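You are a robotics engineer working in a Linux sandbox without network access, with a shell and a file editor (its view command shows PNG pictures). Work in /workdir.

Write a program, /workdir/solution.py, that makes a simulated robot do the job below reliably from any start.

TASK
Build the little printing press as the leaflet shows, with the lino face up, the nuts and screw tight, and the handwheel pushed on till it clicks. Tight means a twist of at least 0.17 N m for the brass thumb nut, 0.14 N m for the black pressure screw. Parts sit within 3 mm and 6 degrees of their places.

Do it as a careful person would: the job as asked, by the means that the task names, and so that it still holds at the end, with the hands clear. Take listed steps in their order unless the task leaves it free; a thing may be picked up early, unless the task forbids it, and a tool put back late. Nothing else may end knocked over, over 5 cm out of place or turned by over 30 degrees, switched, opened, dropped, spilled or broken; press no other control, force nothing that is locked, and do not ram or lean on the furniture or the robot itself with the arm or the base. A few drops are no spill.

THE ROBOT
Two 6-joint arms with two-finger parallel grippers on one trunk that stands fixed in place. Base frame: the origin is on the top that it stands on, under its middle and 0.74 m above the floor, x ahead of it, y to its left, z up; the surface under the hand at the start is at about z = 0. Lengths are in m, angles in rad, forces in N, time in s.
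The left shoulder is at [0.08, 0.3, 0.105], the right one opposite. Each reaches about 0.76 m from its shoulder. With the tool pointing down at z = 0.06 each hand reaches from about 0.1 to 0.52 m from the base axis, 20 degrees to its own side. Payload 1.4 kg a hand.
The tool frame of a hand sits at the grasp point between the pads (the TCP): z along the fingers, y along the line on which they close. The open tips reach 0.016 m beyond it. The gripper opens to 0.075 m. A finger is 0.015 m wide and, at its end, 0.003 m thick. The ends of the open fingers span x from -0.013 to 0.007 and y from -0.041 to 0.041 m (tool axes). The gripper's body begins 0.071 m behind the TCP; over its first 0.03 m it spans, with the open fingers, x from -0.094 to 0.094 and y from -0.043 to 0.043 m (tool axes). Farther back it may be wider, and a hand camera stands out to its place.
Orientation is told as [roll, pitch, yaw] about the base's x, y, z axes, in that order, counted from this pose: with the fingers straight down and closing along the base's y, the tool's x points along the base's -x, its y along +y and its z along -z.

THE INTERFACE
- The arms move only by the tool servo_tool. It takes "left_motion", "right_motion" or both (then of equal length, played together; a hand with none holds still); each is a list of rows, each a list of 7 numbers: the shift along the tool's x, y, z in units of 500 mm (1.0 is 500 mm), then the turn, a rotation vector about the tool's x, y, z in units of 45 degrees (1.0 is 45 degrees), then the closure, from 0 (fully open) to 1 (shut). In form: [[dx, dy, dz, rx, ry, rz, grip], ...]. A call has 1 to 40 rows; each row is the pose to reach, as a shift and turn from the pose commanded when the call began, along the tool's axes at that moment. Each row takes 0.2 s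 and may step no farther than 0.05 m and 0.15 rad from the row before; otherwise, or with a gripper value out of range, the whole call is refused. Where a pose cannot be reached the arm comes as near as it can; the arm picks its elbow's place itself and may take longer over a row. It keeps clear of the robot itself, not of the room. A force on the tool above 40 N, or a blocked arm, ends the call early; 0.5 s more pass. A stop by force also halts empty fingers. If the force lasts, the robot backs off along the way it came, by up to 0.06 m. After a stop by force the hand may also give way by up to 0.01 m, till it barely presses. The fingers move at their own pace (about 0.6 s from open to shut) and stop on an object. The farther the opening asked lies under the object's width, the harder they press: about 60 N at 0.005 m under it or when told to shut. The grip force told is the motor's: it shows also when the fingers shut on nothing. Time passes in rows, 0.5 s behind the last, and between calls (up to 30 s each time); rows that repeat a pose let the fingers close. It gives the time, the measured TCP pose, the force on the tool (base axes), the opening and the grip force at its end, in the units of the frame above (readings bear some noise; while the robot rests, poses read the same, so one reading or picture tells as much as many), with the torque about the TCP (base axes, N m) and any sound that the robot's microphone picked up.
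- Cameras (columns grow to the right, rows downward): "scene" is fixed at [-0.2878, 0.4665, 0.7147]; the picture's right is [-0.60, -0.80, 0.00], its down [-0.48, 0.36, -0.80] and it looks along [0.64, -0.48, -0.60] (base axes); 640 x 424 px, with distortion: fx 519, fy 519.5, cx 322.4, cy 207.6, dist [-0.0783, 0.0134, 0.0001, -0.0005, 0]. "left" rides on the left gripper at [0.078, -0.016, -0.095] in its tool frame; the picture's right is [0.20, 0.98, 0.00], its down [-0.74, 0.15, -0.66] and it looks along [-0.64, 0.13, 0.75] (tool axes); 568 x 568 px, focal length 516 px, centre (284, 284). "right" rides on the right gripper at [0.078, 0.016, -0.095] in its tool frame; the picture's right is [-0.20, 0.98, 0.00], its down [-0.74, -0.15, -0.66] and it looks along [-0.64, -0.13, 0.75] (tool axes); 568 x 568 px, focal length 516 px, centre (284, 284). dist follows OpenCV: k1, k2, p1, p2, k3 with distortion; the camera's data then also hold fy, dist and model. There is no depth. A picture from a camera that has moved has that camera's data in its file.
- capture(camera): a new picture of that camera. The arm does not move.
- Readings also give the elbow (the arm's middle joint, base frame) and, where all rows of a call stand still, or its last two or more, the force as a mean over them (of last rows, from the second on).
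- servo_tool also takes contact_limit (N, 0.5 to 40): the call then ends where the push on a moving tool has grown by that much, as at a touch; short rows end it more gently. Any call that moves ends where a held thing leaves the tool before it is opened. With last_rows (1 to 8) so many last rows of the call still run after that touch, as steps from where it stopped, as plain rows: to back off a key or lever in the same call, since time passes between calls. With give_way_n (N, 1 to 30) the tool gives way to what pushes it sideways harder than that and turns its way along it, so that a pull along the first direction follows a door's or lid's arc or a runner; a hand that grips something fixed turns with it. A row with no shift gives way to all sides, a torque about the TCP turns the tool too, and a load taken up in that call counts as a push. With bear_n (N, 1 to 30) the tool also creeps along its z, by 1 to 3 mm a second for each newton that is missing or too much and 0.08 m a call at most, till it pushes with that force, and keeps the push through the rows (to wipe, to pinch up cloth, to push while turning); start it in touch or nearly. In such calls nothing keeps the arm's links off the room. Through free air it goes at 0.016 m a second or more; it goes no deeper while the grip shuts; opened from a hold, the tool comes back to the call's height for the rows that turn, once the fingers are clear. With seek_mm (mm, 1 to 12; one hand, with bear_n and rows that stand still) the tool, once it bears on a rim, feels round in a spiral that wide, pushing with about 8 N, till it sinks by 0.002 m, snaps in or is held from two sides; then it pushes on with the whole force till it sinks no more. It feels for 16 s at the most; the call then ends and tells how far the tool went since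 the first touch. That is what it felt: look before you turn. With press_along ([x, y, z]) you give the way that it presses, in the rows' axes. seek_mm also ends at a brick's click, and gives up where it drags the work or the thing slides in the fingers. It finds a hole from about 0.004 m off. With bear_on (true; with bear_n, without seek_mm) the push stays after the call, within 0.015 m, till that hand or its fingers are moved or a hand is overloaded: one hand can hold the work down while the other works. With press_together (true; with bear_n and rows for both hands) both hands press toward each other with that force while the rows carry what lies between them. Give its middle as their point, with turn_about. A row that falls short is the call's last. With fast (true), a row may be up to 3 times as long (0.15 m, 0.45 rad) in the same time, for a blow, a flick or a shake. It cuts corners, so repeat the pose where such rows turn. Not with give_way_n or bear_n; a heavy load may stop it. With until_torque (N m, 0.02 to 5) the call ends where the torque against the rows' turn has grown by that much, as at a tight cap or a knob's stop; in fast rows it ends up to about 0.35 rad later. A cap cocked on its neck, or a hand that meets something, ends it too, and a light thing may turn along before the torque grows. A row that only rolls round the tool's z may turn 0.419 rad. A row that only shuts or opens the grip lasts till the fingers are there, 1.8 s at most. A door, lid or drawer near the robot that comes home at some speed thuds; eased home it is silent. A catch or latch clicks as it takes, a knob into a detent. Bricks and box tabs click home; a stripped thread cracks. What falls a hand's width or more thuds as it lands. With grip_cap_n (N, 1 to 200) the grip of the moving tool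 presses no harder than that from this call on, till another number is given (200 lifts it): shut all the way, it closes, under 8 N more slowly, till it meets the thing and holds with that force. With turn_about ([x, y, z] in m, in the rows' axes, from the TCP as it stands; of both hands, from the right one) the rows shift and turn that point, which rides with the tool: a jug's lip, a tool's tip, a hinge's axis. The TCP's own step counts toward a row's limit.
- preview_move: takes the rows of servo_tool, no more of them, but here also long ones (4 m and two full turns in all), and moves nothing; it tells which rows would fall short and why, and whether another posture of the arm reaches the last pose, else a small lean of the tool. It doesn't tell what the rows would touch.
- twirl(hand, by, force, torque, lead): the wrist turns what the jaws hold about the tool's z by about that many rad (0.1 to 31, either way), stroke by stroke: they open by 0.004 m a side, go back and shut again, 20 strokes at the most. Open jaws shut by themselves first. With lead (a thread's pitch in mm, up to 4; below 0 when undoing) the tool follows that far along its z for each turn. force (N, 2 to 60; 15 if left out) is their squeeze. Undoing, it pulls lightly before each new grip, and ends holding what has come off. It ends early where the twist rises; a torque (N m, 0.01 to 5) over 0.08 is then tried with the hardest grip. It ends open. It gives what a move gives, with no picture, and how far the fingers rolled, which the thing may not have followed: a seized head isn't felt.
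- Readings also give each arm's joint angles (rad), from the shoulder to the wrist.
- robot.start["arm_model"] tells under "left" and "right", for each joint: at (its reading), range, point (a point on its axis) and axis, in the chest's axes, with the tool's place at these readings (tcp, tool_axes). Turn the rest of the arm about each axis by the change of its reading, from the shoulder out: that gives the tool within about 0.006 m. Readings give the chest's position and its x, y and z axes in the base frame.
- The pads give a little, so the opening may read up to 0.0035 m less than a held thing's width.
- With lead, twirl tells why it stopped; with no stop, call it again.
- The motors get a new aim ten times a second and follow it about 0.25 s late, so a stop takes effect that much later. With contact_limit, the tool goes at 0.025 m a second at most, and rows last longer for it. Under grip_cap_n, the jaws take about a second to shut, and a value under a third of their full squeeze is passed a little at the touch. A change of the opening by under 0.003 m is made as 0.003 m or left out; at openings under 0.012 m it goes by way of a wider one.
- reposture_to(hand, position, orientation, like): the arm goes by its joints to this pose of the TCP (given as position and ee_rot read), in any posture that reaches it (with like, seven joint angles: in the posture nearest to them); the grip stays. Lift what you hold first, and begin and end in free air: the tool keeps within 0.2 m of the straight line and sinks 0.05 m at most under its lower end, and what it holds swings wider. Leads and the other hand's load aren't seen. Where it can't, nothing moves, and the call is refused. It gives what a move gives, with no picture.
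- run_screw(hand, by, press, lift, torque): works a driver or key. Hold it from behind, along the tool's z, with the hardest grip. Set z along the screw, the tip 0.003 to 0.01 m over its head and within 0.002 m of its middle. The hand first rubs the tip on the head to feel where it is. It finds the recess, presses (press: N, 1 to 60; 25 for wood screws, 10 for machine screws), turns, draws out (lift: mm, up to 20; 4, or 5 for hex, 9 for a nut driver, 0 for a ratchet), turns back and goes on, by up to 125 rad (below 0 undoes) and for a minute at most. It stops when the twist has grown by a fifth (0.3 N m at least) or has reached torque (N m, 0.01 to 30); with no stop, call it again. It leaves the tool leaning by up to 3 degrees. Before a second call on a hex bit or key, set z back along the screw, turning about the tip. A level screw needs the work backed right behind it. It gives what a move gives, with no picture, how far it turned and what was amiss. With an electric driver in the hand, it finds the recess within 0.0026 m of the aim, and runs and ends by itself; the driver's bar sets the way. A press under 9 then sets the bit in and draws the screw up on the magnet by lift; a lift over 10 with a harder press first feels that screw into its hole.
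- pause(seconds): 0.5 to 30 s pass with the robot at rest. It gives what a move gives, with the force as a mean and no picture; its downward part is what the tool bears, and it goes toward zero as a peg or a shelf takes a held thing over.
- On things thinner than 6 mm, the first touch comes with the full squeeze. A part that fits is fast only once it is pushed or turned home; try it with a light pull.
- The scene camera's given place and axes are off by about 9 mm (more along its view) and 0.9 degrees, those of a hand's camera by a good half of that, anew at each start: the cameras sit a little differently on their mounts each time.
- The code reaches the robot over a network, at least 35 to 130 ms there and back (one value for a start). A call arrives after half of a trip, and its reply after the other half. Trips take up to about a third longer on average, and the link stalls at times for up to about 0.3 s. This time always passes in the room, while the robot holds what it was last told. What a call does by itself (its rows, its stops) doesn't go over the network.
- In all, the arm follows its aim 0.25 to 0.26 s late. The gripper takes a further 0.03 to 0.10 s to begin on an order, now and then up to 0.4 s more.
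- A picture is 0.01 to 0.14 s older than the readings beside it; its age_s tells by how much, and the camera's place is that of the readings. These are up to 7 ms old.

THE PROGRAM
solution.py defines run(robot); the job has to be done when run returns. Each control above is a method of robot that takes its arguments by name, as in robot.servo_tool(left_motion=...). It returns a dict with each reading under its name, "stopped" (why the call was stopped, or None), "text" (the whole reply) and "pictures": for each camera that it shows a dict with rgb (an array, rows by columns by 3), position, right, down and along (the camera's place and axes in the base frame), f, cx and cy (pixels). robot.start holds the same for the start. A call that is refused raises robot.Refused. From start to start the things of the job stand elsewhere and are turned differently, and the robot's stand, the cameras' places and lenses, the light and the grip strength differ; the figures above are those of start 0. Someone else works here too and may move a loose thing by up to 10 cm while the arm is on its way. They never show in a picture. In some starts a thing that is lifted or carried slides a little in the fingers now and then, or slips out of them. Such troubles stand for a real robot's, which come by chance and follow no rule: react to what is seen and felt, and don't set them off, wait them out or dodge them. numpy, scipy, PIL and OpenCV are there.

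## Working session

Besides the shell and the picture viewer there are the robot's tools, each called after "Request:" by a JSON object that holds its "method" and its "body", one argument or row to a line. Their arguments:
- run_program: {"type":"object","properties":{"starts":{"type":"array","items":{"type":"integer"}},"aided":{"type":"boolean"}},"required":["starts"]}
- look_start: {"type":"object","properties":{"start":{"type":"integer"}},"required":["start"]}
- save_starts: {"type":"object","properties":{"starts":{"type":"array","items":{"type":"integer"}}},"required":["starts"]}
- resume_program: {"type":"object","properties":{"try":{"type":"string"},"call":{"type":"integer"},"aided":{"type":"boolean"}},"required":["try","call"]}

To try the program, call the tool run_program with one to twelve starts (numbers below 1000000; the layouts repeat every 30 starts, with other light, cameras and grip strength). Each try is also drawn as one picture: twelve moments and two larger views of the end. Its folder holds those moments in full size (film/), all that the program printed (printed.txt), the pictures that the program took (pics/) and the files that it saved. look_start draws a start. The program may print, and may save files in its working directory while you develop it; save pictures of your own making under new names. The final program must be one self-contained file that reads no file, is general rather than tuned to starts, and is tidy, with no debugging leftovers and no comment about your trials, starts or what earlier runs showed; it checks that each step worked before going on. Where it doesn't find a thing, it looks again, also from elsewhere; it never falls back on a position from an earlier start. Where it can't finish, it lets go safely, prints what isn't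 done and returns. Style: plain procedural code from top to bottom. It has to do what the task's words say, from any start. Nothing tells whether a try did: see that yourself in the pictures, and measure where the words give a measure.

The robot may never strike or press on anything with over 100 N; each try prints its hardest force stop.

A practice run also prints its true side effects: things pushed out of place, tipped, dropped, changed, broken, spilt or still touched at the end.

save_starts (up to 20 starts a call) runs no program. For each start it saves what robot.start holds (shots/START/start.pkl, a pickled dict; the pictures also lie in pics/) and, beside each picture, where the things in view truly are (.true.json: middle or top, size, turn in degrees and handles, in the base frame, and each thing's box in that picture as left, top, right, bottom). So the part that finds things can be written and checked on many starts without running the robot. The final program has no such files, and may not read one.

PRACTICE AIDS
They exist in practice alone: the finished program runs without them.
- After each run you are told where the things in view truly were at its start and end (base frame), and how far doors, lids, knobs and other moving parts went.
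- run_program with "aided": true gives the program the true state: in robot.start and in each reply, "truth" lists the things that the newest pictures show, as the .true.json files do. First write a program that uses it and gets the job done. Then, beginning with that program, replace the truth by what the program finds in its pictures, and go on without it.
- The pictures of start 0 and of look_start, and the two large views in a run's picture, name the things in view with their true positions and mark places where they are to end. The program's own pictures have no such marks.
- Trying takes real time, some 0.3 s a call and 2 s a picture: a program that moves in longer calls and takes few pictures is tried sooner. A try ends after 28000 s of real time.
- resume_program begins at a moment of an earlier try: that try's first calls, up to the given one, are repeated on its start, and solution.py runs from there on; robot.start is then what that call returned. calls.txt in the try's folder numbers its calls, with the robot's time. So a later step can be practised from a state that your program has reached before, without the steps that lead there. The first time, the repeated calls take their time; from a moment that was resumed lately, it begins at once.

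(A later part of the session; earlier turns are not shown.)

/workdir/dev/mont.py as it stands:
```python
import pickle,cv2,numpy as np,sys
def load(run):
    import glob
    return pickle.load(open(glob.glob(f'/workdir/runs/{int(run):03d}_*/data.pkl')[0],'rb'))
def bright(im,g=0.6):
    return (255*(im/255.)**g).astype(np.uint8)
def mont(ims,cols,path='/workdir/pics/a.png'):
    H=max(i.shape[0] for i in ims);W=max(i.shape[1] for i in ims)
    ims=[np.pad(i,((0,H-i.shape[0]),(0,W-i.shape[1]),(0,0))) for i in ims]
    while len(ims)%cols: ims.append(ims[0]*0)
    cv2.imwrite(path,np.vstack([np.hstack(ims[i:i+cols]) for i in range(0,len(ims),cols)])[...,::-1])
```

View /workdir/pics/a.png

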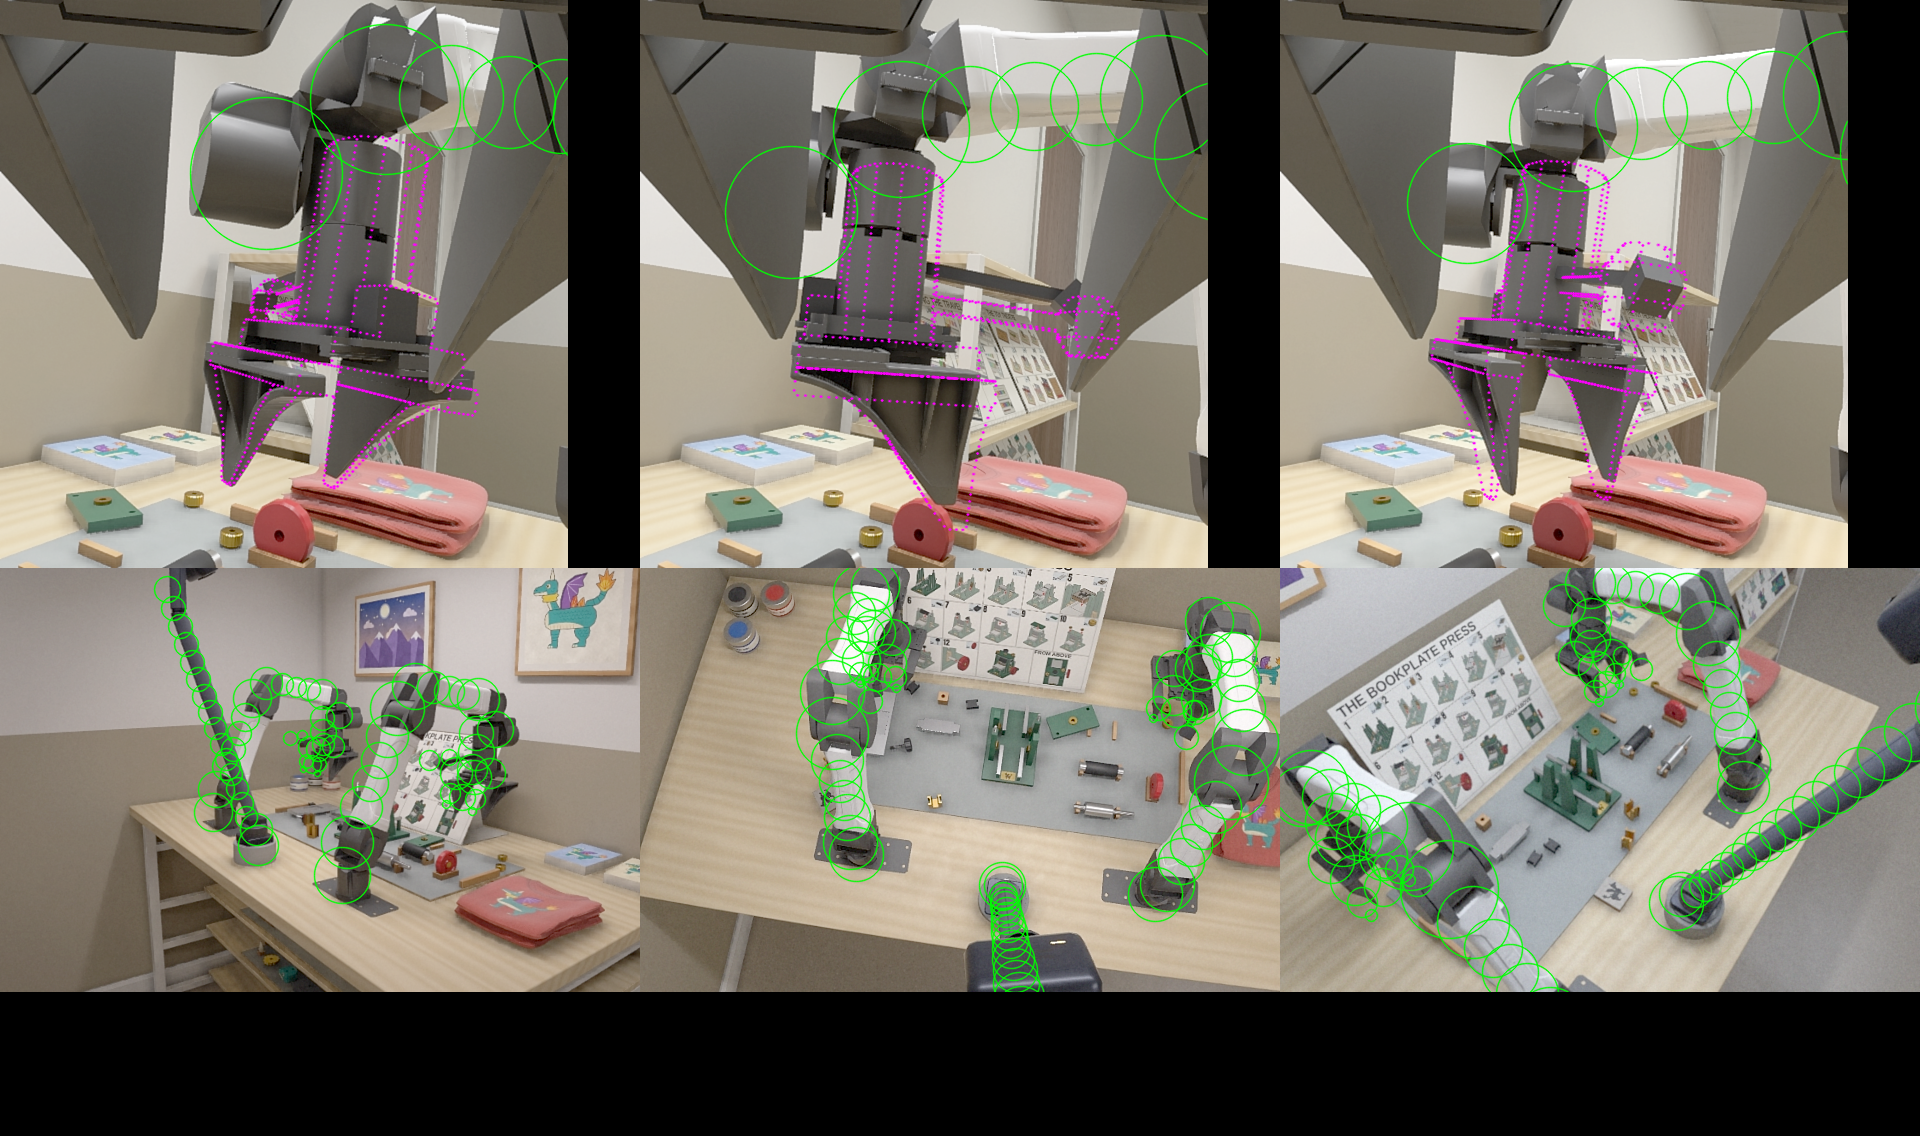

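```bash
cd /workdir; ls; ls src dev runs; cat src/a_geometry.py
```

```text
dev
pics
runs
shots
solution.py
src
start0
tools_ls.py
dev:
ba.pkl
ba.py
ba2.pkl
ba3.pkl
dv.py
f1.py
f2.py
f3.py
f4.py
f5.py
f6.py
fp.pkl
fp2.pkl
g1.py
g2.py
g3.py
gp.pkl
gp2.pkl
h1.py
h2.py
k2.py
kin.py
lay.py
lib0.py
models0.py
mont.py
p1.py
p2.py
p3.py
p4.py
p5.py
pm.py
poses9.pkl
seed.pkl
v9.pkl
views9.pkl
vis0.py

runs:
002_start1
004_start2
005_start2
006_start2
007_start6
008_start2
008_start6
009_start1
009_start13
009_start25
009_start8
010_start3
011_start25
012_start19

src:
a_geometry.py
b_shapes.py
c_vision.py
d_arms.py
"""Builds the little printing press with both arms.

The hand cameras find the parts by matching their shapes. Pictures of the press frame
calibrate the arms. Each part is taken with a grasp that also suits its place, lined up
by sight, set in and checked. Poses are 4 x 4 matrices in metres; shapes are given in mm.
"""
import functools
import itertools
from types import SimpleNamespace as Record

import cv2
import numpy as np
from scipy.spatial import ConvexHull

X, Y, Z = np.eye(3)
MM = 0.001
PI = np.pi


class Trouble(Exception):
    """A step did not work out."""


# ---------------------------------------------------------------- poses

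def rigid(turn=(0, 0, 0), shift=(0, 0, 0)):
    pose = np.eye(4)
    pose[:3, :3] = cv2.Rodrigues(np.array(turn, float))[0]
    pose[:3, 3] = shift
    return pose


def moved(shift):
    return rigid(shift=shift)


def from_axes(x, y, z, origin):
    pose = np.eye(4)
    left, _, right = np.linalg.svd(np.array([x, y, z], float).T)
    pose[:3, :3], pose[:3, 3] = left @ right, origin
    return pose


def invert(pose):
    back = np.eye(4)
    back[:3, :3] = pose[:3, :3].T
    back[:3, 3] = -pose[:3, :3].T @ pose[:3, 3]
    return back


def apply(pose, points):
    return points @ pose[:3, :3].T + pose[:3, 3]


def twist(pose):
    """The shift and the rotation vector of a pose."""
    return np.concatenate([pose[:3, 3], cv2.Rodrigues(pose[:3, :3])[0].ravel()])


def untwist(step):
    return rigid(step[3:], step[:3])


def adjoint(pose):
    """Carries a small twist from a pose's own axes to those that the pose is given in."""
    carry = np.zeros((6, 6))
    carry[:3, :3] = carry[3:, 3:] = pose[:3, :3]
    carry[:3, 3:] = np.cross(pose[:3, 3], pose[:3, :3].T).T
    return carry


def turned_about(point, turn):
    return moved(point) @ rigid(turn) @ moved(-np.asarray(point))


def between(start, end, share):
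    return start @ untwist(share * twist(invert(start) @ end))


def length(vectors):
    return np.sqrt(np.sum(np.square(vectors), axis=-1))


def unit(vectors):
    return vectors / (length(vectors)[..., None] + 1e-12)


def angle_between(a, b):
    return np.arccos(np.clip(np.sum(unit(a) * unit(b), axis=-1), -1, 1))


# ---------------------------------------------------------------- shapes made of convex solids

def box(xs, ys, zs):
    return np.array(list(itertools.product(xs, ys, zs)), float)


def stack(*layers):
    """A solid through rectangles, each given as (xs, ys, z)."""
    return np.vstack([box(xs, ys, [z]) for xs, ys, z in layers])


def lathe(profile, axis=Z, origin=(0, 0, 0), sides=32):
    """A round solid from (radius, height) pairs."""
    turns = np.arange(sides)[:, None] * 2 * PI / sides
    circle = np.cos(turns) * np.roll(axis, 1) + np.sin(turns) * np.roll(axis, 2)
    return np.vstack([radius * circle + height * axis + origin for radius, height in profile])


def both(size):
    return -size, size


def mirrored(solids, *axes):
    for axis in axes:
        solids = solids + [solid * (1 - 2 * axis) for solid in solids]
    return solids


def depth(shape, points):
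    """How far points lie outside the shape (below zero: inside)."""
    heights = points @ shape.planes[:, :3].T + shape.planes[:, 3]
    return np.maximum.reduceat(heights, shape.first, axis=1).min(1)


def edge_samples(corners, hull, step):
    """Rows of point, direction and the two face normals along a solid's edges."""
    rows = []
    normals = hull.equations[:, :3]
    for face, (triangle, neighbours) in enumerate(zip(hull.simplices, hull.neighbors)):
        for k, other in enumerate(neighbours):
            if other > face and normals[face] @ normals[other] < 0.9999:
                a, b = corners[np.delete(triangle, k)]
                count = max(1, round(length(b - a) / step))
                shares = (np.arange(count)[:, None] + 0.5) / count
                rest = np.concatenate([unit(b - a), normals[face], normals[other]])
                rows.append(np.hstack([a + shares * (b - a), np.tile(rest, (count, 1))]))
    return np.vstack(rows)


def skin_samples(corners, hull, spacing):
    """Rows of point and normal, strewn evenly over a solid's faces."""
    triangles = corners[hull.simplices]
    areas = length(np.cross(triangles[:, 1] - triangles[:, 0], triangles[:, 2] - triangles[:, 0])) / 2
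    chance = np.random.default_rng(0)
    faces = chance.choice(len(areas), int(areas.sum() / spacing ** 2) + 1, p=areas / areas.sum())
    shares = chance.dirichlet([2, 2, 2], len(faces))
    return np.hstack([np.einsum("nk,nkd->nd", shares, triangles[faces]), hull.equations[faces, :3]])


def make_shape(painted, rings=(), step=2.0):
    """painted: {tint: solids}. rings: (centre, radius, normal) of circles seen on its faces."""
    tints = [tint for tint in painted for _ in painted[tint]]
    solids = [solid * MM for tint in painted for solid in painted[tint]]
    hulls = [ConvexHull(solid) for solid in solids]
    planes = [np.unique(hull.equations.round(6), axis=0) for hull in hulls]
    corners = np.vstack(solids)
    shape = Record(solids=solids, corners=corners, low=corners.min(0), high=corners.max(0),
                   planes=np.vstack(planes), first=np.cumsum([0] + [len(p) for p in planes[:-1]]),
                   outlines={})
    shape.centre = (shape.low + shape.high) / 2
    shape.radius = length(corners - shape.centre).max()

    edges = np.vstack([edge_samples(solid, hull, step * MM) for solid, hull in zip(solids, hulls)])
    at, one, two = edges[:, :3], edges[:, 6:9], edges[:, 9:12]
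    left, right, over = (depth(shape, at + 0.2 * MM * unit(way)) < 0 for way in (one - two, two - one, one + two))
    sharp = np.sum(one * two, axis=1) < 0.92
    keep = np.where(sharp, np.where(over, left ^ right, ~(left ^ right)), ~over)
    edges, sharp = edges[keep], sharp[keep]
    shape.hull_points = np.vstack([edges[:, :3], corners])
    for centre, radius, normal in rings:
        spokes = lathe([(1, 0)], np.abs(normal), sides=max(12, int(2 * PI * radius / step)))
        normals = np.tile(normal, (len(spokes), 2))
        edges = np.vstack([edges, np.hstack([(centre + radius * spokes) * MM, np.cross(normal, spokes), normals])])
        sharp = np.append(sharp, np.ones(len(spokes), bool))
    shape.edges, shape.sharp = edges, sharp

    skins = [skin_samples(solid, hull, shape.radius / 7) for solid, hull in zip(solids, hulls)]
    skin, tint = np.vstack(skins), np.repeat(tints, [len(rows) for rows in skins])
    outside = depth(shape, skin[:, :3] + 0.3 * MM * skin[:, 3:]) > 0
    shape.skin, shape.tint = skin[outside], tint[outside]
    return shape


def hidden(shape, eye, points, swell=-0.05 * MM):
    """Which points the shape, grown by swell, hides from the eye (all in the shape's axes)."""
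    rays = points - eye
    reach = length(rays)[:, None]
    slope = (rays / reach) @ shape.planes[:, :3].T
    meets = (swell - shape.planes[:, :3] @ eye - shape.planes[:, 3]) / np.where(np.abs(slope) < 1e-9, 1e-9, slope)
    enter = np.maximum.reduceat(np.where(slope < -1e-9, meets, 0), shape.first, axis=1)
    leave = np.minimum.reduceat(np.where(slope >= -1e-9, meets, 9), shape.first, axis=1)
    return ((enter < leave) & (enter < reach - 0.7 * MM)).any(1)


def gap(shape, pose, other, other_pose, far=0.02):
    """The clearance between two shapes, told up to far."""
    if length(apply(pose, shape.centre) - apply(other_pose, other.centre)) > shape.radius + other.radius + far:
        return far
    relative = invert(pose) @ other_pose
    for body, points in ((shape, apply(relative, other.hull_points)), (other, apply(invert(relative), shape.hull_points))):
        near = points[((points > body.low - far) & (points < body.high + far)).all(1)]
        if len(near):
            far = min(far, depth(body, near).min())
    return far
```

```bash
cd /workdir; cat src/b_shapes.py
```

```text
# ---------------------------------------------------------------- the press and its parts
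# Every part is drawn as it sits in the press: x along the bed, y along the rollers, z up.

STUDS = [np.array([-18.5, 41, 0]), np.array([18.5, -41, 0])]


def frame_shape():
    post = np.vstack([stack(((10.6, 41.8), (35.2, 46.9), 11.7), ((11.6, 26), (35.2, 46.9), 121.9)),
                      box([10.6], (35.2, 46.9), [120])])
    legs = [box(xs, (18.9, 25.3), (11.7, 43.3)) for xs in ((20.2, 29.9), (69.5, 79))]
    guide = stack(((15, 26.2), (29.6, 35.2), 44.1), ((15, 26.2), (29.6, 35.2), 58.8), ((15, 26.2), (34, 35.2), 62.5))
    studs = [lathe([(2.95, 121.9), (2.95, 145.3), (2, 146.2)], origin=stud, sides=16) for stud in STUDS]
    return make_shape({
        "green": [box(both(85), both(55.9), (1.3, 11.7))] + mirrored([post] + legs, X, Y)
        + mirrored([box(both(10.6), (35.2, 46.9), (11.7, 21.6))], Y),
        "steel": mirrored([box((16.9, 82.1), (18, 26.2), (43.3, 50))], X, Y) + studs,
        "bronze": mirrored([guide], X, Y)}, step=3)


def board_shape():
    """The parts board with its wooden rests, in the frame's axes."""
    rests = mirrored([box((-80, 40), (354, 366), (0, 24))], Y) + [box((80, 102), (154, 176), (0, 23))]
    rests += [box((52, 91), both(4) + np.array(y), (0, 10)) for y in (-167, -224)]
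    for x, half, ys in ((-30, 17, (-153.5, -236.5)), (-120, 12, (-152.5, -233.5))):
        for y in ys:
            rests += [box(both(half) + np.array(x), (y - 4, y + 4), (0, 9))]
            rests += [box((x + side * half, x + side * (half - 6)), (y - 4, y + 4), (9, 22)) for side in (-1, 1)]
    rests += [box((-83, -25), ys, (0, 13)) for ys in ((-304.5, -300), (-324, -319.5))]
    return make_shape({"grey": [box((-170, 130), both(380), (-6, 0))], "wood": rests}, step=5)


def surroundings_shape():
    """Room to keep out of, in the frame's axes: the leaflet, the wall and the goods beside the board."""
    return make_shape({"grey": [stack(((153, 400), (-200, 320), -6), ((275, 400), (-200, 320), 270)),
                                box((350, 400), both(800), (-6, 700)), box((220, 400), both(800), (-6, 30)),
                                box((-200, 50), (-800, -415), (-6, 45)), box((120, 400), (600, 800), (-6, 60))]}, step=15)


def bearing_shape():
    foot = stack((both(8.55), both(9), 0), (both(10.06), both(9), 2.5), (both(10.06), both(9), 9.1))
    prong = stack(((5.23, 10.06), both(9), 9.1), ((5.23, 10.06), both(9), 31), ((8, 10.06), both(9), 36))
    flange = stack(((10.06, 14), (7.7, 9), 2.5), ((10.06, 14), (6.25, 9), 5.5), ((10.06, 14), (6.25, 9), 36))
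    return make_shape({"bronze": [foot] + mirrored([prong], X) + mirrored([flange], X, Y)}, step=1.5)


def block_shape():
    core = stack((both(8.3), both(4.9), 0), (both(10.06), both(6.25), 2.5), (both(10.06), both(6.25), 16))
    cheek = stack((both(14), (7.7, 9), 5), (both(14), (6.25, 9), 8), (both(14), (6.25, 9), 16))
    return make_shape({"black": [core] + mirrored([cheek], Y)}, step=1.5)


def steel_roller_shape():
    return make_shape({"steel": [lathe([(13, -29), (14, -28), (14, 28), (13, 29)], Y),
                                 lathe([(4, -78), (5, -77), (5, 49), (4, 50)], Y, sides=20)]})


def rubber_roller_shape():
    return make_shape({"black": [lathe([(13.85, -34.5), (13.85, 34.5)], Y)], "steel": [lathe([(10, -47), (10, 47)], Y)]})


def bed_shape():
    rim = mirrored([box((27.8, 75), both(28.75), (5, 10))], X) + mirrored([box(both(27.8), (22.2, 28.75), (5, 10))], Y)
    return make_shape({"steel": [box(both(75), both(28.75), (0.3, 5))] + rim}, step=2.5)


def lino_shape():
    return make_shape({"wood": [box(both(27), both(21.8), (0.7, 10.5))], "print": [box(both(27), both(21.8), (10.5, 12.8))]})


def yoke_shape():
    return make_shape({"steel": [box(both(14), both(34), (0.2, 9.9))] + mirrored([box(both(8.9), (34, 47), (0.2, 9.9))], Y)})


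def bridge_shape():
    holes = [((0, 0, 14), 3.6, Z)] + [(stud + z * Z, 3.2, way * Z) for stud in STUDS for z, way in ((9.9, 1), (0, -1))]
    return make_shape({"green": [box(both(26), both(53), (0, 9.9))], "brass": [lathe([(9.1, 9.9), (9.1, 14)], sides=24)]}, holes)


def nut_shape():
    return make_shape({"brass": [lathe([(10.8, 4), (10.8, 14)]), lathe([(6, 0), (6, 4)], sides=20)]},
                      [((0, 0, 14), 2.75, Z), ((0, 0, 0), 2.75, -Z)], step=1.5)


def screw_shape():
    return make_shape({"black": [lathe([(14.7, 36), (14.7, 46.5), (13.5, 48)])],
                       "steel": [lathe([(2.7, 0), (4, 1.5), (4, 36)], sides=20)]}, step=1.5)


def wheel_shape():
    disc = lathe([(26, 0), (28, -2), (28, -12), (26, -14)], Y, sides=40)
    return make_shape({"red": [disc]}, [((0, 0, 0), 4.9, Y), ((0, -14, 0), 20.4, -Y), ((0, -14, 0), 9.1, -Y)])


def along(axis, places, start=(0, 0, 0)):
    return [np.add(start, place * axis) for place in places]


def make_kind(name, shape, tint, ups, grips, axis=Z, folds=2):
    """ups: the ways up that it can rest. grips: (closing axis, width, middles). It looks the same folds times round axis."""
    return Record(name=name, shape=shape, tint=tint, ups=ups, grips=grips, axis=axis, round=folds > 2,
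                  twins=np.array([rigid(axis * 2 * PI * k / folds) for k in range(folds)]), grasps=None)


def make_kinds():
    kinds = [
        make_kind("bearing", bearing_shape(), "bronze", [Z, Y, X],
                  [(Y, 18, [(x, 0, z) for x in (-7, 0, 7) for z in (8, 19, 28)]), (X, 28, along(Z, (12, 20, 28)))]),
        make_kind("block", block_shape(), "black", [Z, Y, X, -Z],
                  [(Y, 18, [(x, 0, z) for x in (-5, 0, 5) for z in (8, 11)]), (X, 28, along(Z, (9, 12)))]),
        make_kind("steel roller", steel_roller_shape(), "steel", [Z],
                  [(X, 28, along(Y, (-12, 0, 12))), (X, 10, along(Y, (-62, -69)))], Y, 24),
        make_kind("rubber roller", rubber_roller_shape(), "black", [Z], [(X, 28, along(Y, (-16, -8, 0, 8, 16)))], Y, 24),
        make_kind("bed", bed_shape(), "steel", [Z], [(Y, 58, along(X, (0, -35, 35, -48, 48, -60, 60), 6 * Z))]),
        make_kind("lino", lino_shape(), "print", [Z, -Z],
                  [(Y, 44, [(x, 0, z) for x in (-16, -8, 0, 8, 16) for z in (9, 12)]),
                   (X, 54, [(0, y, z) for y in (-10, 0, 10) for z in (9, 12)])]),
        make_kind("yoke", yoke_shape(), "steel", [Z], [(X, 28, along(Y, (-20, -10, 0, 10, 20), 6 * Z))]),
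        make_kind("bridge", bridge_shape(), "green", [Z, -Z], [(X, 52, [(0, y, z) for y in (-24, -12, 0, 12, 24) for z in (6, 9)])]),
        make_kind("nut", nut_shape(), "brass", [Z, -Z, X], [(X, 22, along(Z, (8, 11))), (Z, 14, [(0, 0, 7)]), (-Z, 14, [(0, 0, 7)])], Z, 24),
        make_kind("screw", screw_shape(), "black", [X, Z, -Z], [(X, 30, along(Z, (39, 43))), (X, 8, along(Z, (18, 26)))], Z, 24),
        make_kind("handwheel", wheel_shape(), "red", [Z, Y, -Y],
                  [(X, 56, [(0, -7, 0)]), (Y, 14, [(0, -7, 20)]), (-Y, 14, [(0, -7, 20)])], Y, 24),
        make_kind("frame", frame_shape(), "green", [Z], [])]
    return {kind.name: kind for kind in kinds}


# ---------------------------------------------------------------- the hand, in the tool's axes

def finger_solids(opening):
    cuts = [((-4.5, 6.4), (0, 2.7), 16), ((-13.5, 6.8), (0, 4.1), 6), ((-27.4, 7.8), (0, 6.6), -12.6),
            ((-42, 8.8), (0.9, 13.5), -32), ((-66, 13), (0.5, 19), -52)]
    solids = [stack(a, b) for a, b in zip(cuts, cuts[1:])] + [box((-93, 14), (0, 22), (-66, -52))]
    return mirrored([solid + Y * opening / 2 for solid in solids], Y)


@functools.cache
def fingers_shape(opening):
    return make_shape({"black": finger_solids(opening)}, step=1.5)


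@functools.cache
def hand_shape(side, opening):
    """The whole hand at an opening in whole mm. side is 1 for the left one and -1 for the right."""
    camera = np.array([87, -18 * side, -105])
    body = [box((-94, 8), both(44), (-84, -66)), box((-94, -70), both(18), (-110, -84)),
            lathe([(32, -84), (32, -196)], origin=(-44, 0, 0), sides=12),
            np.vstack([box(both(5), both(5), both(5)) + end for end in (camera, (-20, 0, -114))]),
            lathe([(12, -19), (20, -8), (20, 8), (12, 19)], origin=camera, sides=8)]
    return make_shape({"black": finger_solids(opening) + body}, step=4)
```

```bash
cd /workdir; cat src/c_vision.py
```

```text
# ---------------------------------------------------------------- pictures

def make_view(shot, pose):
    """A picture with its camera's pose. The image is scaled so that its grain is about one."""
    rgb = shot["rgb"].astype(np.float32)
    image = np.sqrt(cv2.GaussianBlur(rgb, (0, 0), 0.7) + 4)
    grain = np.median(length(image[:, 2:] - image[:, :-2]))
    return Record(rgb=rgb, image=image / max(grain, 0.05), pose=pose, f=shot["f"], size=np.array(rgb.shape[1::-1]),
                  centre=np.array([shot["cx"], shot["cy"]]) - 0.5, white=np.ones(3), screens=[], maps={})


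def project(view, points):
    """Pixels of points that are given in the camera's axes."""
    return points[..., :2] / np.maximum(points[..., 2:], 1e-3) * view.f + view.centre


def look_up(image, pixels):
    pixels = pixels.astype(np.float32).reshape(len(pixels), -1, 2)
    return cv2.remap(image, pixels[..., 0], pixels[..., 1], cv2.INTER_LINEAR, borderMode=cv2.BORDER_REPLICATE)


def outline(shape, eye):
    """The edge samples that an eye sees on the shape alone."""
    towards = eye - shape.edges[:, :3]
    one, two = (np.sum(towards * shape.edges[:, k:k + 3], axis=1) > 0 for k in (6, 9))
    edges = shape.edges[(one ^ two) | (one & two & shape.sharp)]
    return edges[~hidden(shape, eye, edges[:, :3])]


def facing_skin(shape, eye):
    index = np.nonzero(np.sum(unit(eye - shape.skin[:, :3]) * shape.skin[:, 3:], axis=1) > 0.15)[0]
    return index[~hidden(shape, eye, shape.skin[index, :3])]


def in_sight(view, thing, points, screens):
    """Which points of a thing lie in the picture and behind none of the screens."""
    world = apply(thing.pose, points)
    local = apply(invert(view.pose), world)
    pixels = project(view, local)
    clear = (pixels > 4).all(1) & (pixels < view.size - 5).all(1) & (local[:, 2] > 0.02)
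    eye = view.pose[:3, 3]
    for screen in screens:
        if screen is thing or not clear.any():
            continue
        middle, rays = apply(screen.pose, screen.shape.centre) - eye, unit(world - eye)
        near = clear & (length(np.cross(middle, rays)) < screen.shape.radius + MM)
        if near.any():
            back = invert(screen.pose)
            clear[near] = ~hidden(screen.shape, apply(back, eye), apply(back, world[near]), screen.swell)
    return clear


def screens_of(view, things):
    """What may hide something in a view: the given things, and the hands as they stood then."""
    return list(things) + [Record(shape=shape, pose=view.pose @ pose, swell=swell) for shape, pose, swell in view.screens]


def edge_pixels(view, relative, edges):
    """Camera points, pixels and image normals of edge samples."""
    points = apply(relative, edges[:, :3])
    pixels = project(view, points)
    along = unit(project(view, points + 0.1 * MM * edges[:, 3:6] @ relative[:3, :3].T) - pixels)
    return points, pixels, along[:, ::-1] * [1, -1]


def seen_edges(view, thing, things):
    edges = outline(thing.shape, apply(invert(thing.pose), view.pose[:3, 3]))
    return edges[in_sight(view, thing, edges[:, :3], screens_of(view, things))]


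def match_edges(view, pixels, normals, width):
    """For each sample: the offset to the likeliest edge across it, and how good that edge is."""
    reach = int(max(3, 2.5 * width))
    offsets = np.arange(-reach - 1, reach + 1.01, 0.5)
    line = pixels[:, None] + offsets[:, None] * normals[:, None]
    aside = normals[:, None, ::-1] * [1, -1]
    strands = [look_up(view.image, line + k * aside) for k in (-2, 0, 2)]
    profile = sum(strands) / 3
    across = length(profile[:, 3:-1] - profile[:, 1:-3])
    along = length((strands[2] - strands[0])[:, 2:-2]) / 4
    offsets = offsets[2:-2]
    peak = np.zeros_like(across)
    peak[:, 1:-1] = (across[:, 1:-1] > across[:, :-2]) & (across[:, 1:-1] >= across[:, 2:])
    worth = peak * across ** 2 / (across ** 2 + 2 + 2 * along ** 2) * np.exp(-0.5 * (offsets / width) ** 2)
    best, rows = worth.argmax(1).clip(1, len(offsets) - 2), np.arange(len(pixels))
    a, b, c = (across[rows, best + k] for k in (-1, 0, 1))
    return offsets[best] + 0.25 * np.clip((a - c) / np.minimum(a - 2 * b + c, -1e-6), -2, 2), worth[rows, best]


def tie(first, on_first, second, on_second, spread):
    """A belief that two places coincide, within spread (mm and degrees, in their own axes)."""
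    return first, on_first, second, on_second, 1 / (np.array(spread) * np.repeat([MM, PI / 180], 3))


def adjust(free, sights, ties, things, widths):
    """Moves the free views and things till the edges of all sights (view, thing) lie on the pictures' edges.

    Gives the covariance of the first of them, in its own axes."""
    place = {id(item): slice(6 * k, 6 * k + 6) for k, item in enumerate(free)}

    def spread_out(*parts):
        rows = np.zeros((len(parts[0][1]), 6 * len(free)))
        for item, columns in parts:
            if id(item) in place:
                rows[:, place[id(item)]] += columns
        return rows

    for round_, width in enumerate(widths):
        if round_ % 2 == 0:
            samples = [seen_edges(view, thing, things) for view, thing in sights]
        slopes, misses, worths = [np.zeros((0, 6 * len(free)))], [[]], [[]]
        for (view, thing), edges in zip(sights, samples):
            if len(edges) < 6:
                continue
            relative = invert(view.pose) @ thing.pose
            points, pixels, normals = edge_pixels(view, relative, edges)
            miss, worth = match_edges(view, pixels, normals, width)
            pull = np.c_[normals, -np.sum(normals * points[:, :2], axis=1) / points[:, 2]] * view.f / points[:, 2:]
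            own = pull @ relative[:3, :3]
            slopes.append(spread_out((thing, np.c_[own, np.cross(edges[:, :3], own)]),
                                     (view, -np.c_[pull, np.cross(points, pull)])))
            misses.append(miss)
            worths.append(worth / max(1, width / 1.5) ** 2)
        slopes, misses, worths = np.vstack(slopes), np.concatenate(misses), np.concatenate(worths)
        stiffness, drive = np.eye(6 * len(free)) * 1e-3, np.zeros(6 * len(free))
        for first, on_first, second, on_second, weights in ties:
            rows = weights[:, None] * spread_out((first, -adjoint(invert(on_first))), (second, adjoint(invert(on_second))))
            stiffness += rows.T @ rows
            drive -= rows.T @ (weights * twist(invert(first.pose @ on_first) @ second.pose @ on_second))
        step = np.zeros(6 * len(free))
        for _ in range(4):
            weighted = slopes.T * (worths / (1 + ((misses - slopes @ step) / (0.5 * width)) ** 2))
            step = np.linalg.solve(weighted @ slopes + stiffness, weighted @ misses + drive)
        for item in free:
            item.pose = item.pose @ untwist(step[place[id(item)]])
    return np.linalg.inv(weighted @ slopes + stiffness)[:6, :6]
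```

```bash
cd /workdir; cat src/d_arms.py; cat dev/dv.py; cat dev/lay.py
```

```text
# ---------------------------------------------------------------- the arms' kinematics
# Joints: base, shoulder, elbow, wrist pitch, wrist yaw, roll. All of this works on stacks of poses, too.

JOINTS = [0, 1, 3, 4, 5, 6]
SHOULDER, UPPER_ARM, FOREARM, WRIST = 0.02 * X, 0.264 * Z, 0.245 * X + 0.06 * Z, -0.074 * Z
TOOL_DOWN = np.diag([-1.0, 1, -1, 1])
FLANGE = moved((-0.044, 0, -0.1663)) @ TOOL_DOWN
ARM_BALLS = [(0, (0, 0, -75), 55), (0, (12, 0, -10), 52), (1, (0, 0, 60), 42), (1, (0, 0, 110), 36), (1, (0, 0, 160), 36),
             (1, (0, 0, 210), 42), (2, (0, 0, 5), 55), (2, (40, 0, 55), 48), (2, (95, 0, 60), 35), (2, (145, 0, 60), 33),
             (2, (195, 0, 60), 35), (3, (0, 0, -5), 48), (3, (68, 0, -74), 44)]
HAND_BALLS = [((-44, 0, -160), 40), ((-48, 0, -115), 42), ((-70, 26, -70), 36), ((-70, -26, -70), 36), ((-14, 26, -66), 38),
              ((-14, -26, -66), 38), ((-10, 36, -18), 24), ((-10, -36, -18), 24), ((-8, 0, -14), 30), ((0, 38, 8), 10),
              ((0, -38, 8), 10), ((35, 0, -110), 18), ((87, 0, -105), 22)]
RADII = np.array([ball[-1] for ball in ARM_BALLS + HAND_BALLS]) * MM
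POLE = np.array([[40, 0, 15, 48], [35, 0, 55, 38]] + [[40 - 0.33 * z, 0, z, 26] for z in range(90, 600, 35)]) * MM


def spin(axis, angles):
    """A stack of turns about coordinate axis 0, 1 or 2."""
    poses = np.zeros(np.shape(angles) + (4, 4)) + np.eye(4)
    i, j = (axis + 1) % 3, (axis + 2) % 3
    poses[..., i, i] = poses[..., j, j] = np.cos(angles)
    poses[..., j, i] = np.sin(angles)
    poses[..., i, j] = -poses[..., j, i]
    return poses


def links(arm, joints):
    """The poses of turret, upper arm, forearm, wrist and tool."""
    q = np.moveaxis(joints, -1, 0)
    turret = moved(arm.base) @ spin(2, q[0])
    upper = turret @ moved(SHOULDER) @ spin(1, q[1])
    fore = upper @ moved(UPPER_ARM) @ spin(1, q[2] - PI / 2)
    wrist = fore @ moved(FOREARM) @ spin(1, q[3] - PI / 2)
    return turret, upper, fore, wrist, wrist @ moved(WRIST) @ spin(0, PI / 2 - q[4]) @ spin(2, -q[5]) @ FLANGE


def solve(arm, tools):
    """The joints that give these tool poses; not a number where the arm is too short."""
    hand = tools @ invert(FLANGE)
    out = hand[..., :3, 3] - arm.base
    base = np.arctan2(out[..., 1], out[..., 0])
    hand = spin(2, -base) @ hand
    pitch = np.arctan2(hand[..., 0, 2], hand[..., 2, 2])
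    far = length(out[..., :2]) - SHOULDER[0] - WRIST[2] * np.sin(pitch)
    high = out[..., 2] - WRIST[2] * np.cos(pitch)
    upper, fore = UPPER_ARM[2], length(FOREARM)
    cosine = (far ** 2 + high ** 2 - upper ** 2 - fore ** 2) / (2 * upper * fore)
    bend = np.arccos(np.where(np.abs(cosine) < 1, cosine, np.nan))
    shoulder = np.arctan2(far, high) - np.arctan2(fore * np.sin(bend), upper + fore * np.cos(bend))
    elbow = bend + np.arctan2(FOREARM[2], FOREARM[0])
    return np.stack([base, shoulder, elbow, pitch + PI - shoulder - elbow, PI / 2 + np.arcsin(hand[..., 1, 2].clip(-1, 1)),
                     np.arctan2(-hand[..., 1, 0], hand[..., 1, 1])], axis=-1)


def joint_errors(errors, joints):
    """How far the joints truly stand from their readings: an offset each, and sag under the arm's weight."""
    q = np.moveaxis(joints, -1, 0)
    hand = 0.15 * np.sin(q[1] + q[2] + q[3])
    fore = hand + 0.25 * np.sin(q[1] + q[2] - 0.24)
    levers = np.stack([0 * hand, fore + 0.26 * np.sin(q[1]), fore, hand, 0.1 * np.cos(q[4]), 0 * hand], axis=-1)
    return errors[:6] + errors[6:12] * levers


def camera_at(arm, joints, errors=None):
    """Where the hand's camera truly is at these joint readings."""
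    errors = arm.errors if errors is None else errors
    return links(arm, joints + joint_errors(errors, joints))[-1] @ arm.lens @ untwist(errors[12:])


def tool_at(arm, joints):
    """Where the fingers truly are at these joint readings."""
    return camera_at(arm, joints) @ invert(arm.eye)


def joints_for(arm, tools):
    """The joint readings that truly bring the fingers to these poses."""
    true = solve(arm, tools @ arm.eye @ invert(arm.lens @ untwist(arm.errors[12:])))
    return true - joint_errors(arm.errors, true - joint_errors(arm.errors, true))


def balls(arm, joints):
    """The middles of the balls that stand for the arm and its hand."""
    poses = links(arm, joints + joint_errors(arm.errors, joints))
    hand = [(4, np.add(at, -0.2 * arm.side * max(at[0], 0) * Y), radius) for at, radius in HAND_BALLS]
    return np.stack([poses[link][..., :3, :3] @ np.multiply(at, MM) + poses[link][..., :3, 3]
                     for link, at, _ in ARM_BALLS + hand], axis=-2)


def ball_gap(middles, radii, others, other_radii):
    return (length(middles[..., None, :] - others[..., None, :, :]) - radii[:, None] - other_radii).min((-1, -2))


def body_gap(arm, middles):
    """The clearance of an arm's balls from its own lower links, from the pole and from the table."""
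    outer = len(ARM_BALLS) - 1
    own = ball_gap(middles[..., outer:, :], RADII[outer:], middles[..., :6, :], RADII[:6])
    pole = ball_gap(middles[..., 4:, :], RADII[4:], POLE[:, :3], POLE[:, 3])
    table = (middles[..., 6:outer + 2, 2] - RADII[6:outer + 2]).min(-1)
    return np.minimum(np.minimum(own, pole), table)


def strain(arm, joints, spare=0.03):
    """A cost for postures: it grows near the joints' ends and the body, and is infinite beyond them."""
    room = np.minimum(joints - arm.limits[:, 0], arm.limits[:, 1] - joints)
    fine = (room > spare).all(-1)
    cost = np.full(joints.shape[:-1], np.inf)
    clearance = body_gap(arm, balls(arm, joints[fine]))
    cost[fine] = np.where(clearance > 0, np.exp(-clearance.clip(0) / 0.015) + np.exp(-room[fine] / 0.1).sum(-1)
                          + 0.3 * (joints[fine][:, 4] - PI / 2) ** 2, np.inf)
    return cost


def read_pose(reading, name):
    roll, pitch, yaw = reading[name + "_ee_rot"]
    return rigid(yaw * Z, reading[name + "_position"]) @ rigid(pitch * Y) @ rigid(roll * X) @ TOOL_DOWN


def camera_pose(shot):
    return from_axes(shot["right"], shot["down"], shot["along"], shot["position"])


def make_arm(start, name):
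    model = start["arm_model"][name]
    limits = np.array(model["range"])[JOINTS]
    limits[2, 0], limits[4] = 0.5, (0.4, PI - 0.4)
    side = 1 if name == "left" else -1
    arm = Record(name=name, side=side, limits=limits, errors=np.zeros(18), held=None,
                 base=np.array(start["chest position"]) + model["point"][1] - rigid(model["at"][0] * Z)[:3, :3] @ SHOULDER,
                 lens=invert(read_pose(start, name)) @ camera_pose(start["pictures"][name]))
    arm.eye = arm.lens
    return arm

# dev helpers
import sys,pickle,glob,time; sys.path.insert(0,'/workdir/dev')
import numpy as np, cv2
from mont import mont,bright,load
np.set_printoptions(linewidth=200,suppress=True,precision=3)
def build(*names):
    src=''.join(open(f).read() for f in sorted(glob.glob('/workdir/src/*.py')) if not names or f.split('/')[-1][0] in names)
    open('/tmp/built.py','w').write(src); g={'__name__':'built'}; exec(compile(src,'/tmp/built.py','exec'),g); del g['__name__'],g['__doc__']; return g
def overlay(g,view,things,scale=2,crop=None,gam=0.6,pad=14,size=None,occl=None):
    im=(255*(view.rgb/255.)**gam).astype(np.uint8)
    U=[g['edge_pixels'](view,g['invert'](view.pose)@t.pose,g['seen_edges'](view,t,things if occl is None else occl))[1] for t in things]
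    if crop is None:
        u=U[0] if len(U[0]) else np.array([[0,0],[568,568]]);c=(u.min(0)+u.max(0))/2;r=min(284,(u.max(0)-u.min(0)).max()/2+pad);c=c.clip(r,568-r)
        crop=[int(c[0]-r),int(c[1]-r),int(c[0]+r),int(c[1]+r)]
    if size: scale=size/(crop[2]-crop[0])
    im=cv2.resize(im[crop[1]:crop[3],crop[0]:crop[2]],None,fx=scale,fy=scale,interpolation=cv2.INTER_CUBIC if scale>1 else cv2.INTER_AREA)
    for k,uv in enumerate(U):
        for u in uv: cv2.circle(im,tuple((((u-crop[:2]+0.5)*scale-0.5)*16).astype(int)),12,[(255,0,255),(0,255,255),(255,255,0),(0,80,255)][k%4],-1,cv2.LINE_AA,4)
    return np.ascontiguousarray(im[::-1,::-1])
import json,numpy as np,cv2
def layout(s):
    T={}
    for c in ['scene','left','right']:
        for t in json.load(open(f'/workdir/shots/{s%30}/pics/000_{c}.true.json'))['things']:
            T[(t['name'],tuple(t['centre']))]=t
    N={t['name']:t for t in T.values()}
    F=np.array(N['steel yoke']['centre'])-[0.02,0.165,0]
    return F,list(T.values())
if __name__=='__main__':
    ims=[]
    for s in range(30):
        F,T=layout(s)
        im=np.full((230,470,3),255,np.uint8)
        px=lambda p:(int(235-p[1]*400),int(222-p[0]*400))
        def rect(c,sx,sy,yaw,col,th=1):
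            a=np.radians(yaw);R=np.array([[np.cos(a),-np.sin(a)],[np.sin(a),np.cos(a)]])
            P=[px(np.array(c[:2])+R@[i*sx/2,j*sy/2]) for i,j in((1,1),(1,-1),(-1,-1),(-1,1))]
            cv2.fillPoly(im,[np.array(P)],col) if th<0 else cv2.polylines(im,[np.array(P)],True,col,1)
        rect(F-[0.02,0,0],0.3,0.76,0,(200,200,200));rect(F,0.17,0.112,0,(0,100,0))
        for y in(0.3,-0.3): cv2.circle(im,px((0.06,y)),16,(0,0,0),1)
        cv2.circle(im,px((0.04,0)),16,(0,0,0),1)
        col={'bronze':(230,130,0),'black':(0,0,0),'lino':(150,0,150),'green':(0,150,0),'brass':(200,200,0),'red':(255,0,0),'steel':(130,130,130)}
        for t in T:
            n=t['name'];k=n.split()[0]
            if n=='press bed':k='steel'
            if k not in col: continue
            sx,sy,sz=t['size']
            if t['tilt']>60: sy=sz
            rect(t['centre'],sx,sy,t['yaw']+(90 if 'roller' in n and 0 else 0),(0,0,255) if 'screw' in n else col[k],-1)
            if t['tilt'] not in(0,90) or (t['tilt']==90 and k in('bronze','brass')): cv2.putText(im,str(t['tilt']),tuple(np.array(px(t['centre']))+[8,0]),0,0.4,(255,0,0))
            if k in('bronze','lino'):
                r=np.hypot(t['centre'][0]-0.06,t['centre'][1]-0.3)
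                if r<0.13 or np.hypot(t['centre'][0]-0.04,t['centre'][1])<0.14: print(s,n,t['centre'],'r %.3f'%r,t['tilt'])
        cv2.putText(im,str(s),(2,20),0,0.7,(0,0,0),2);im[:,-1]=0;im[-1]=0
        ims.append(im)
    from mont import mont
    mont(ims,4)
```

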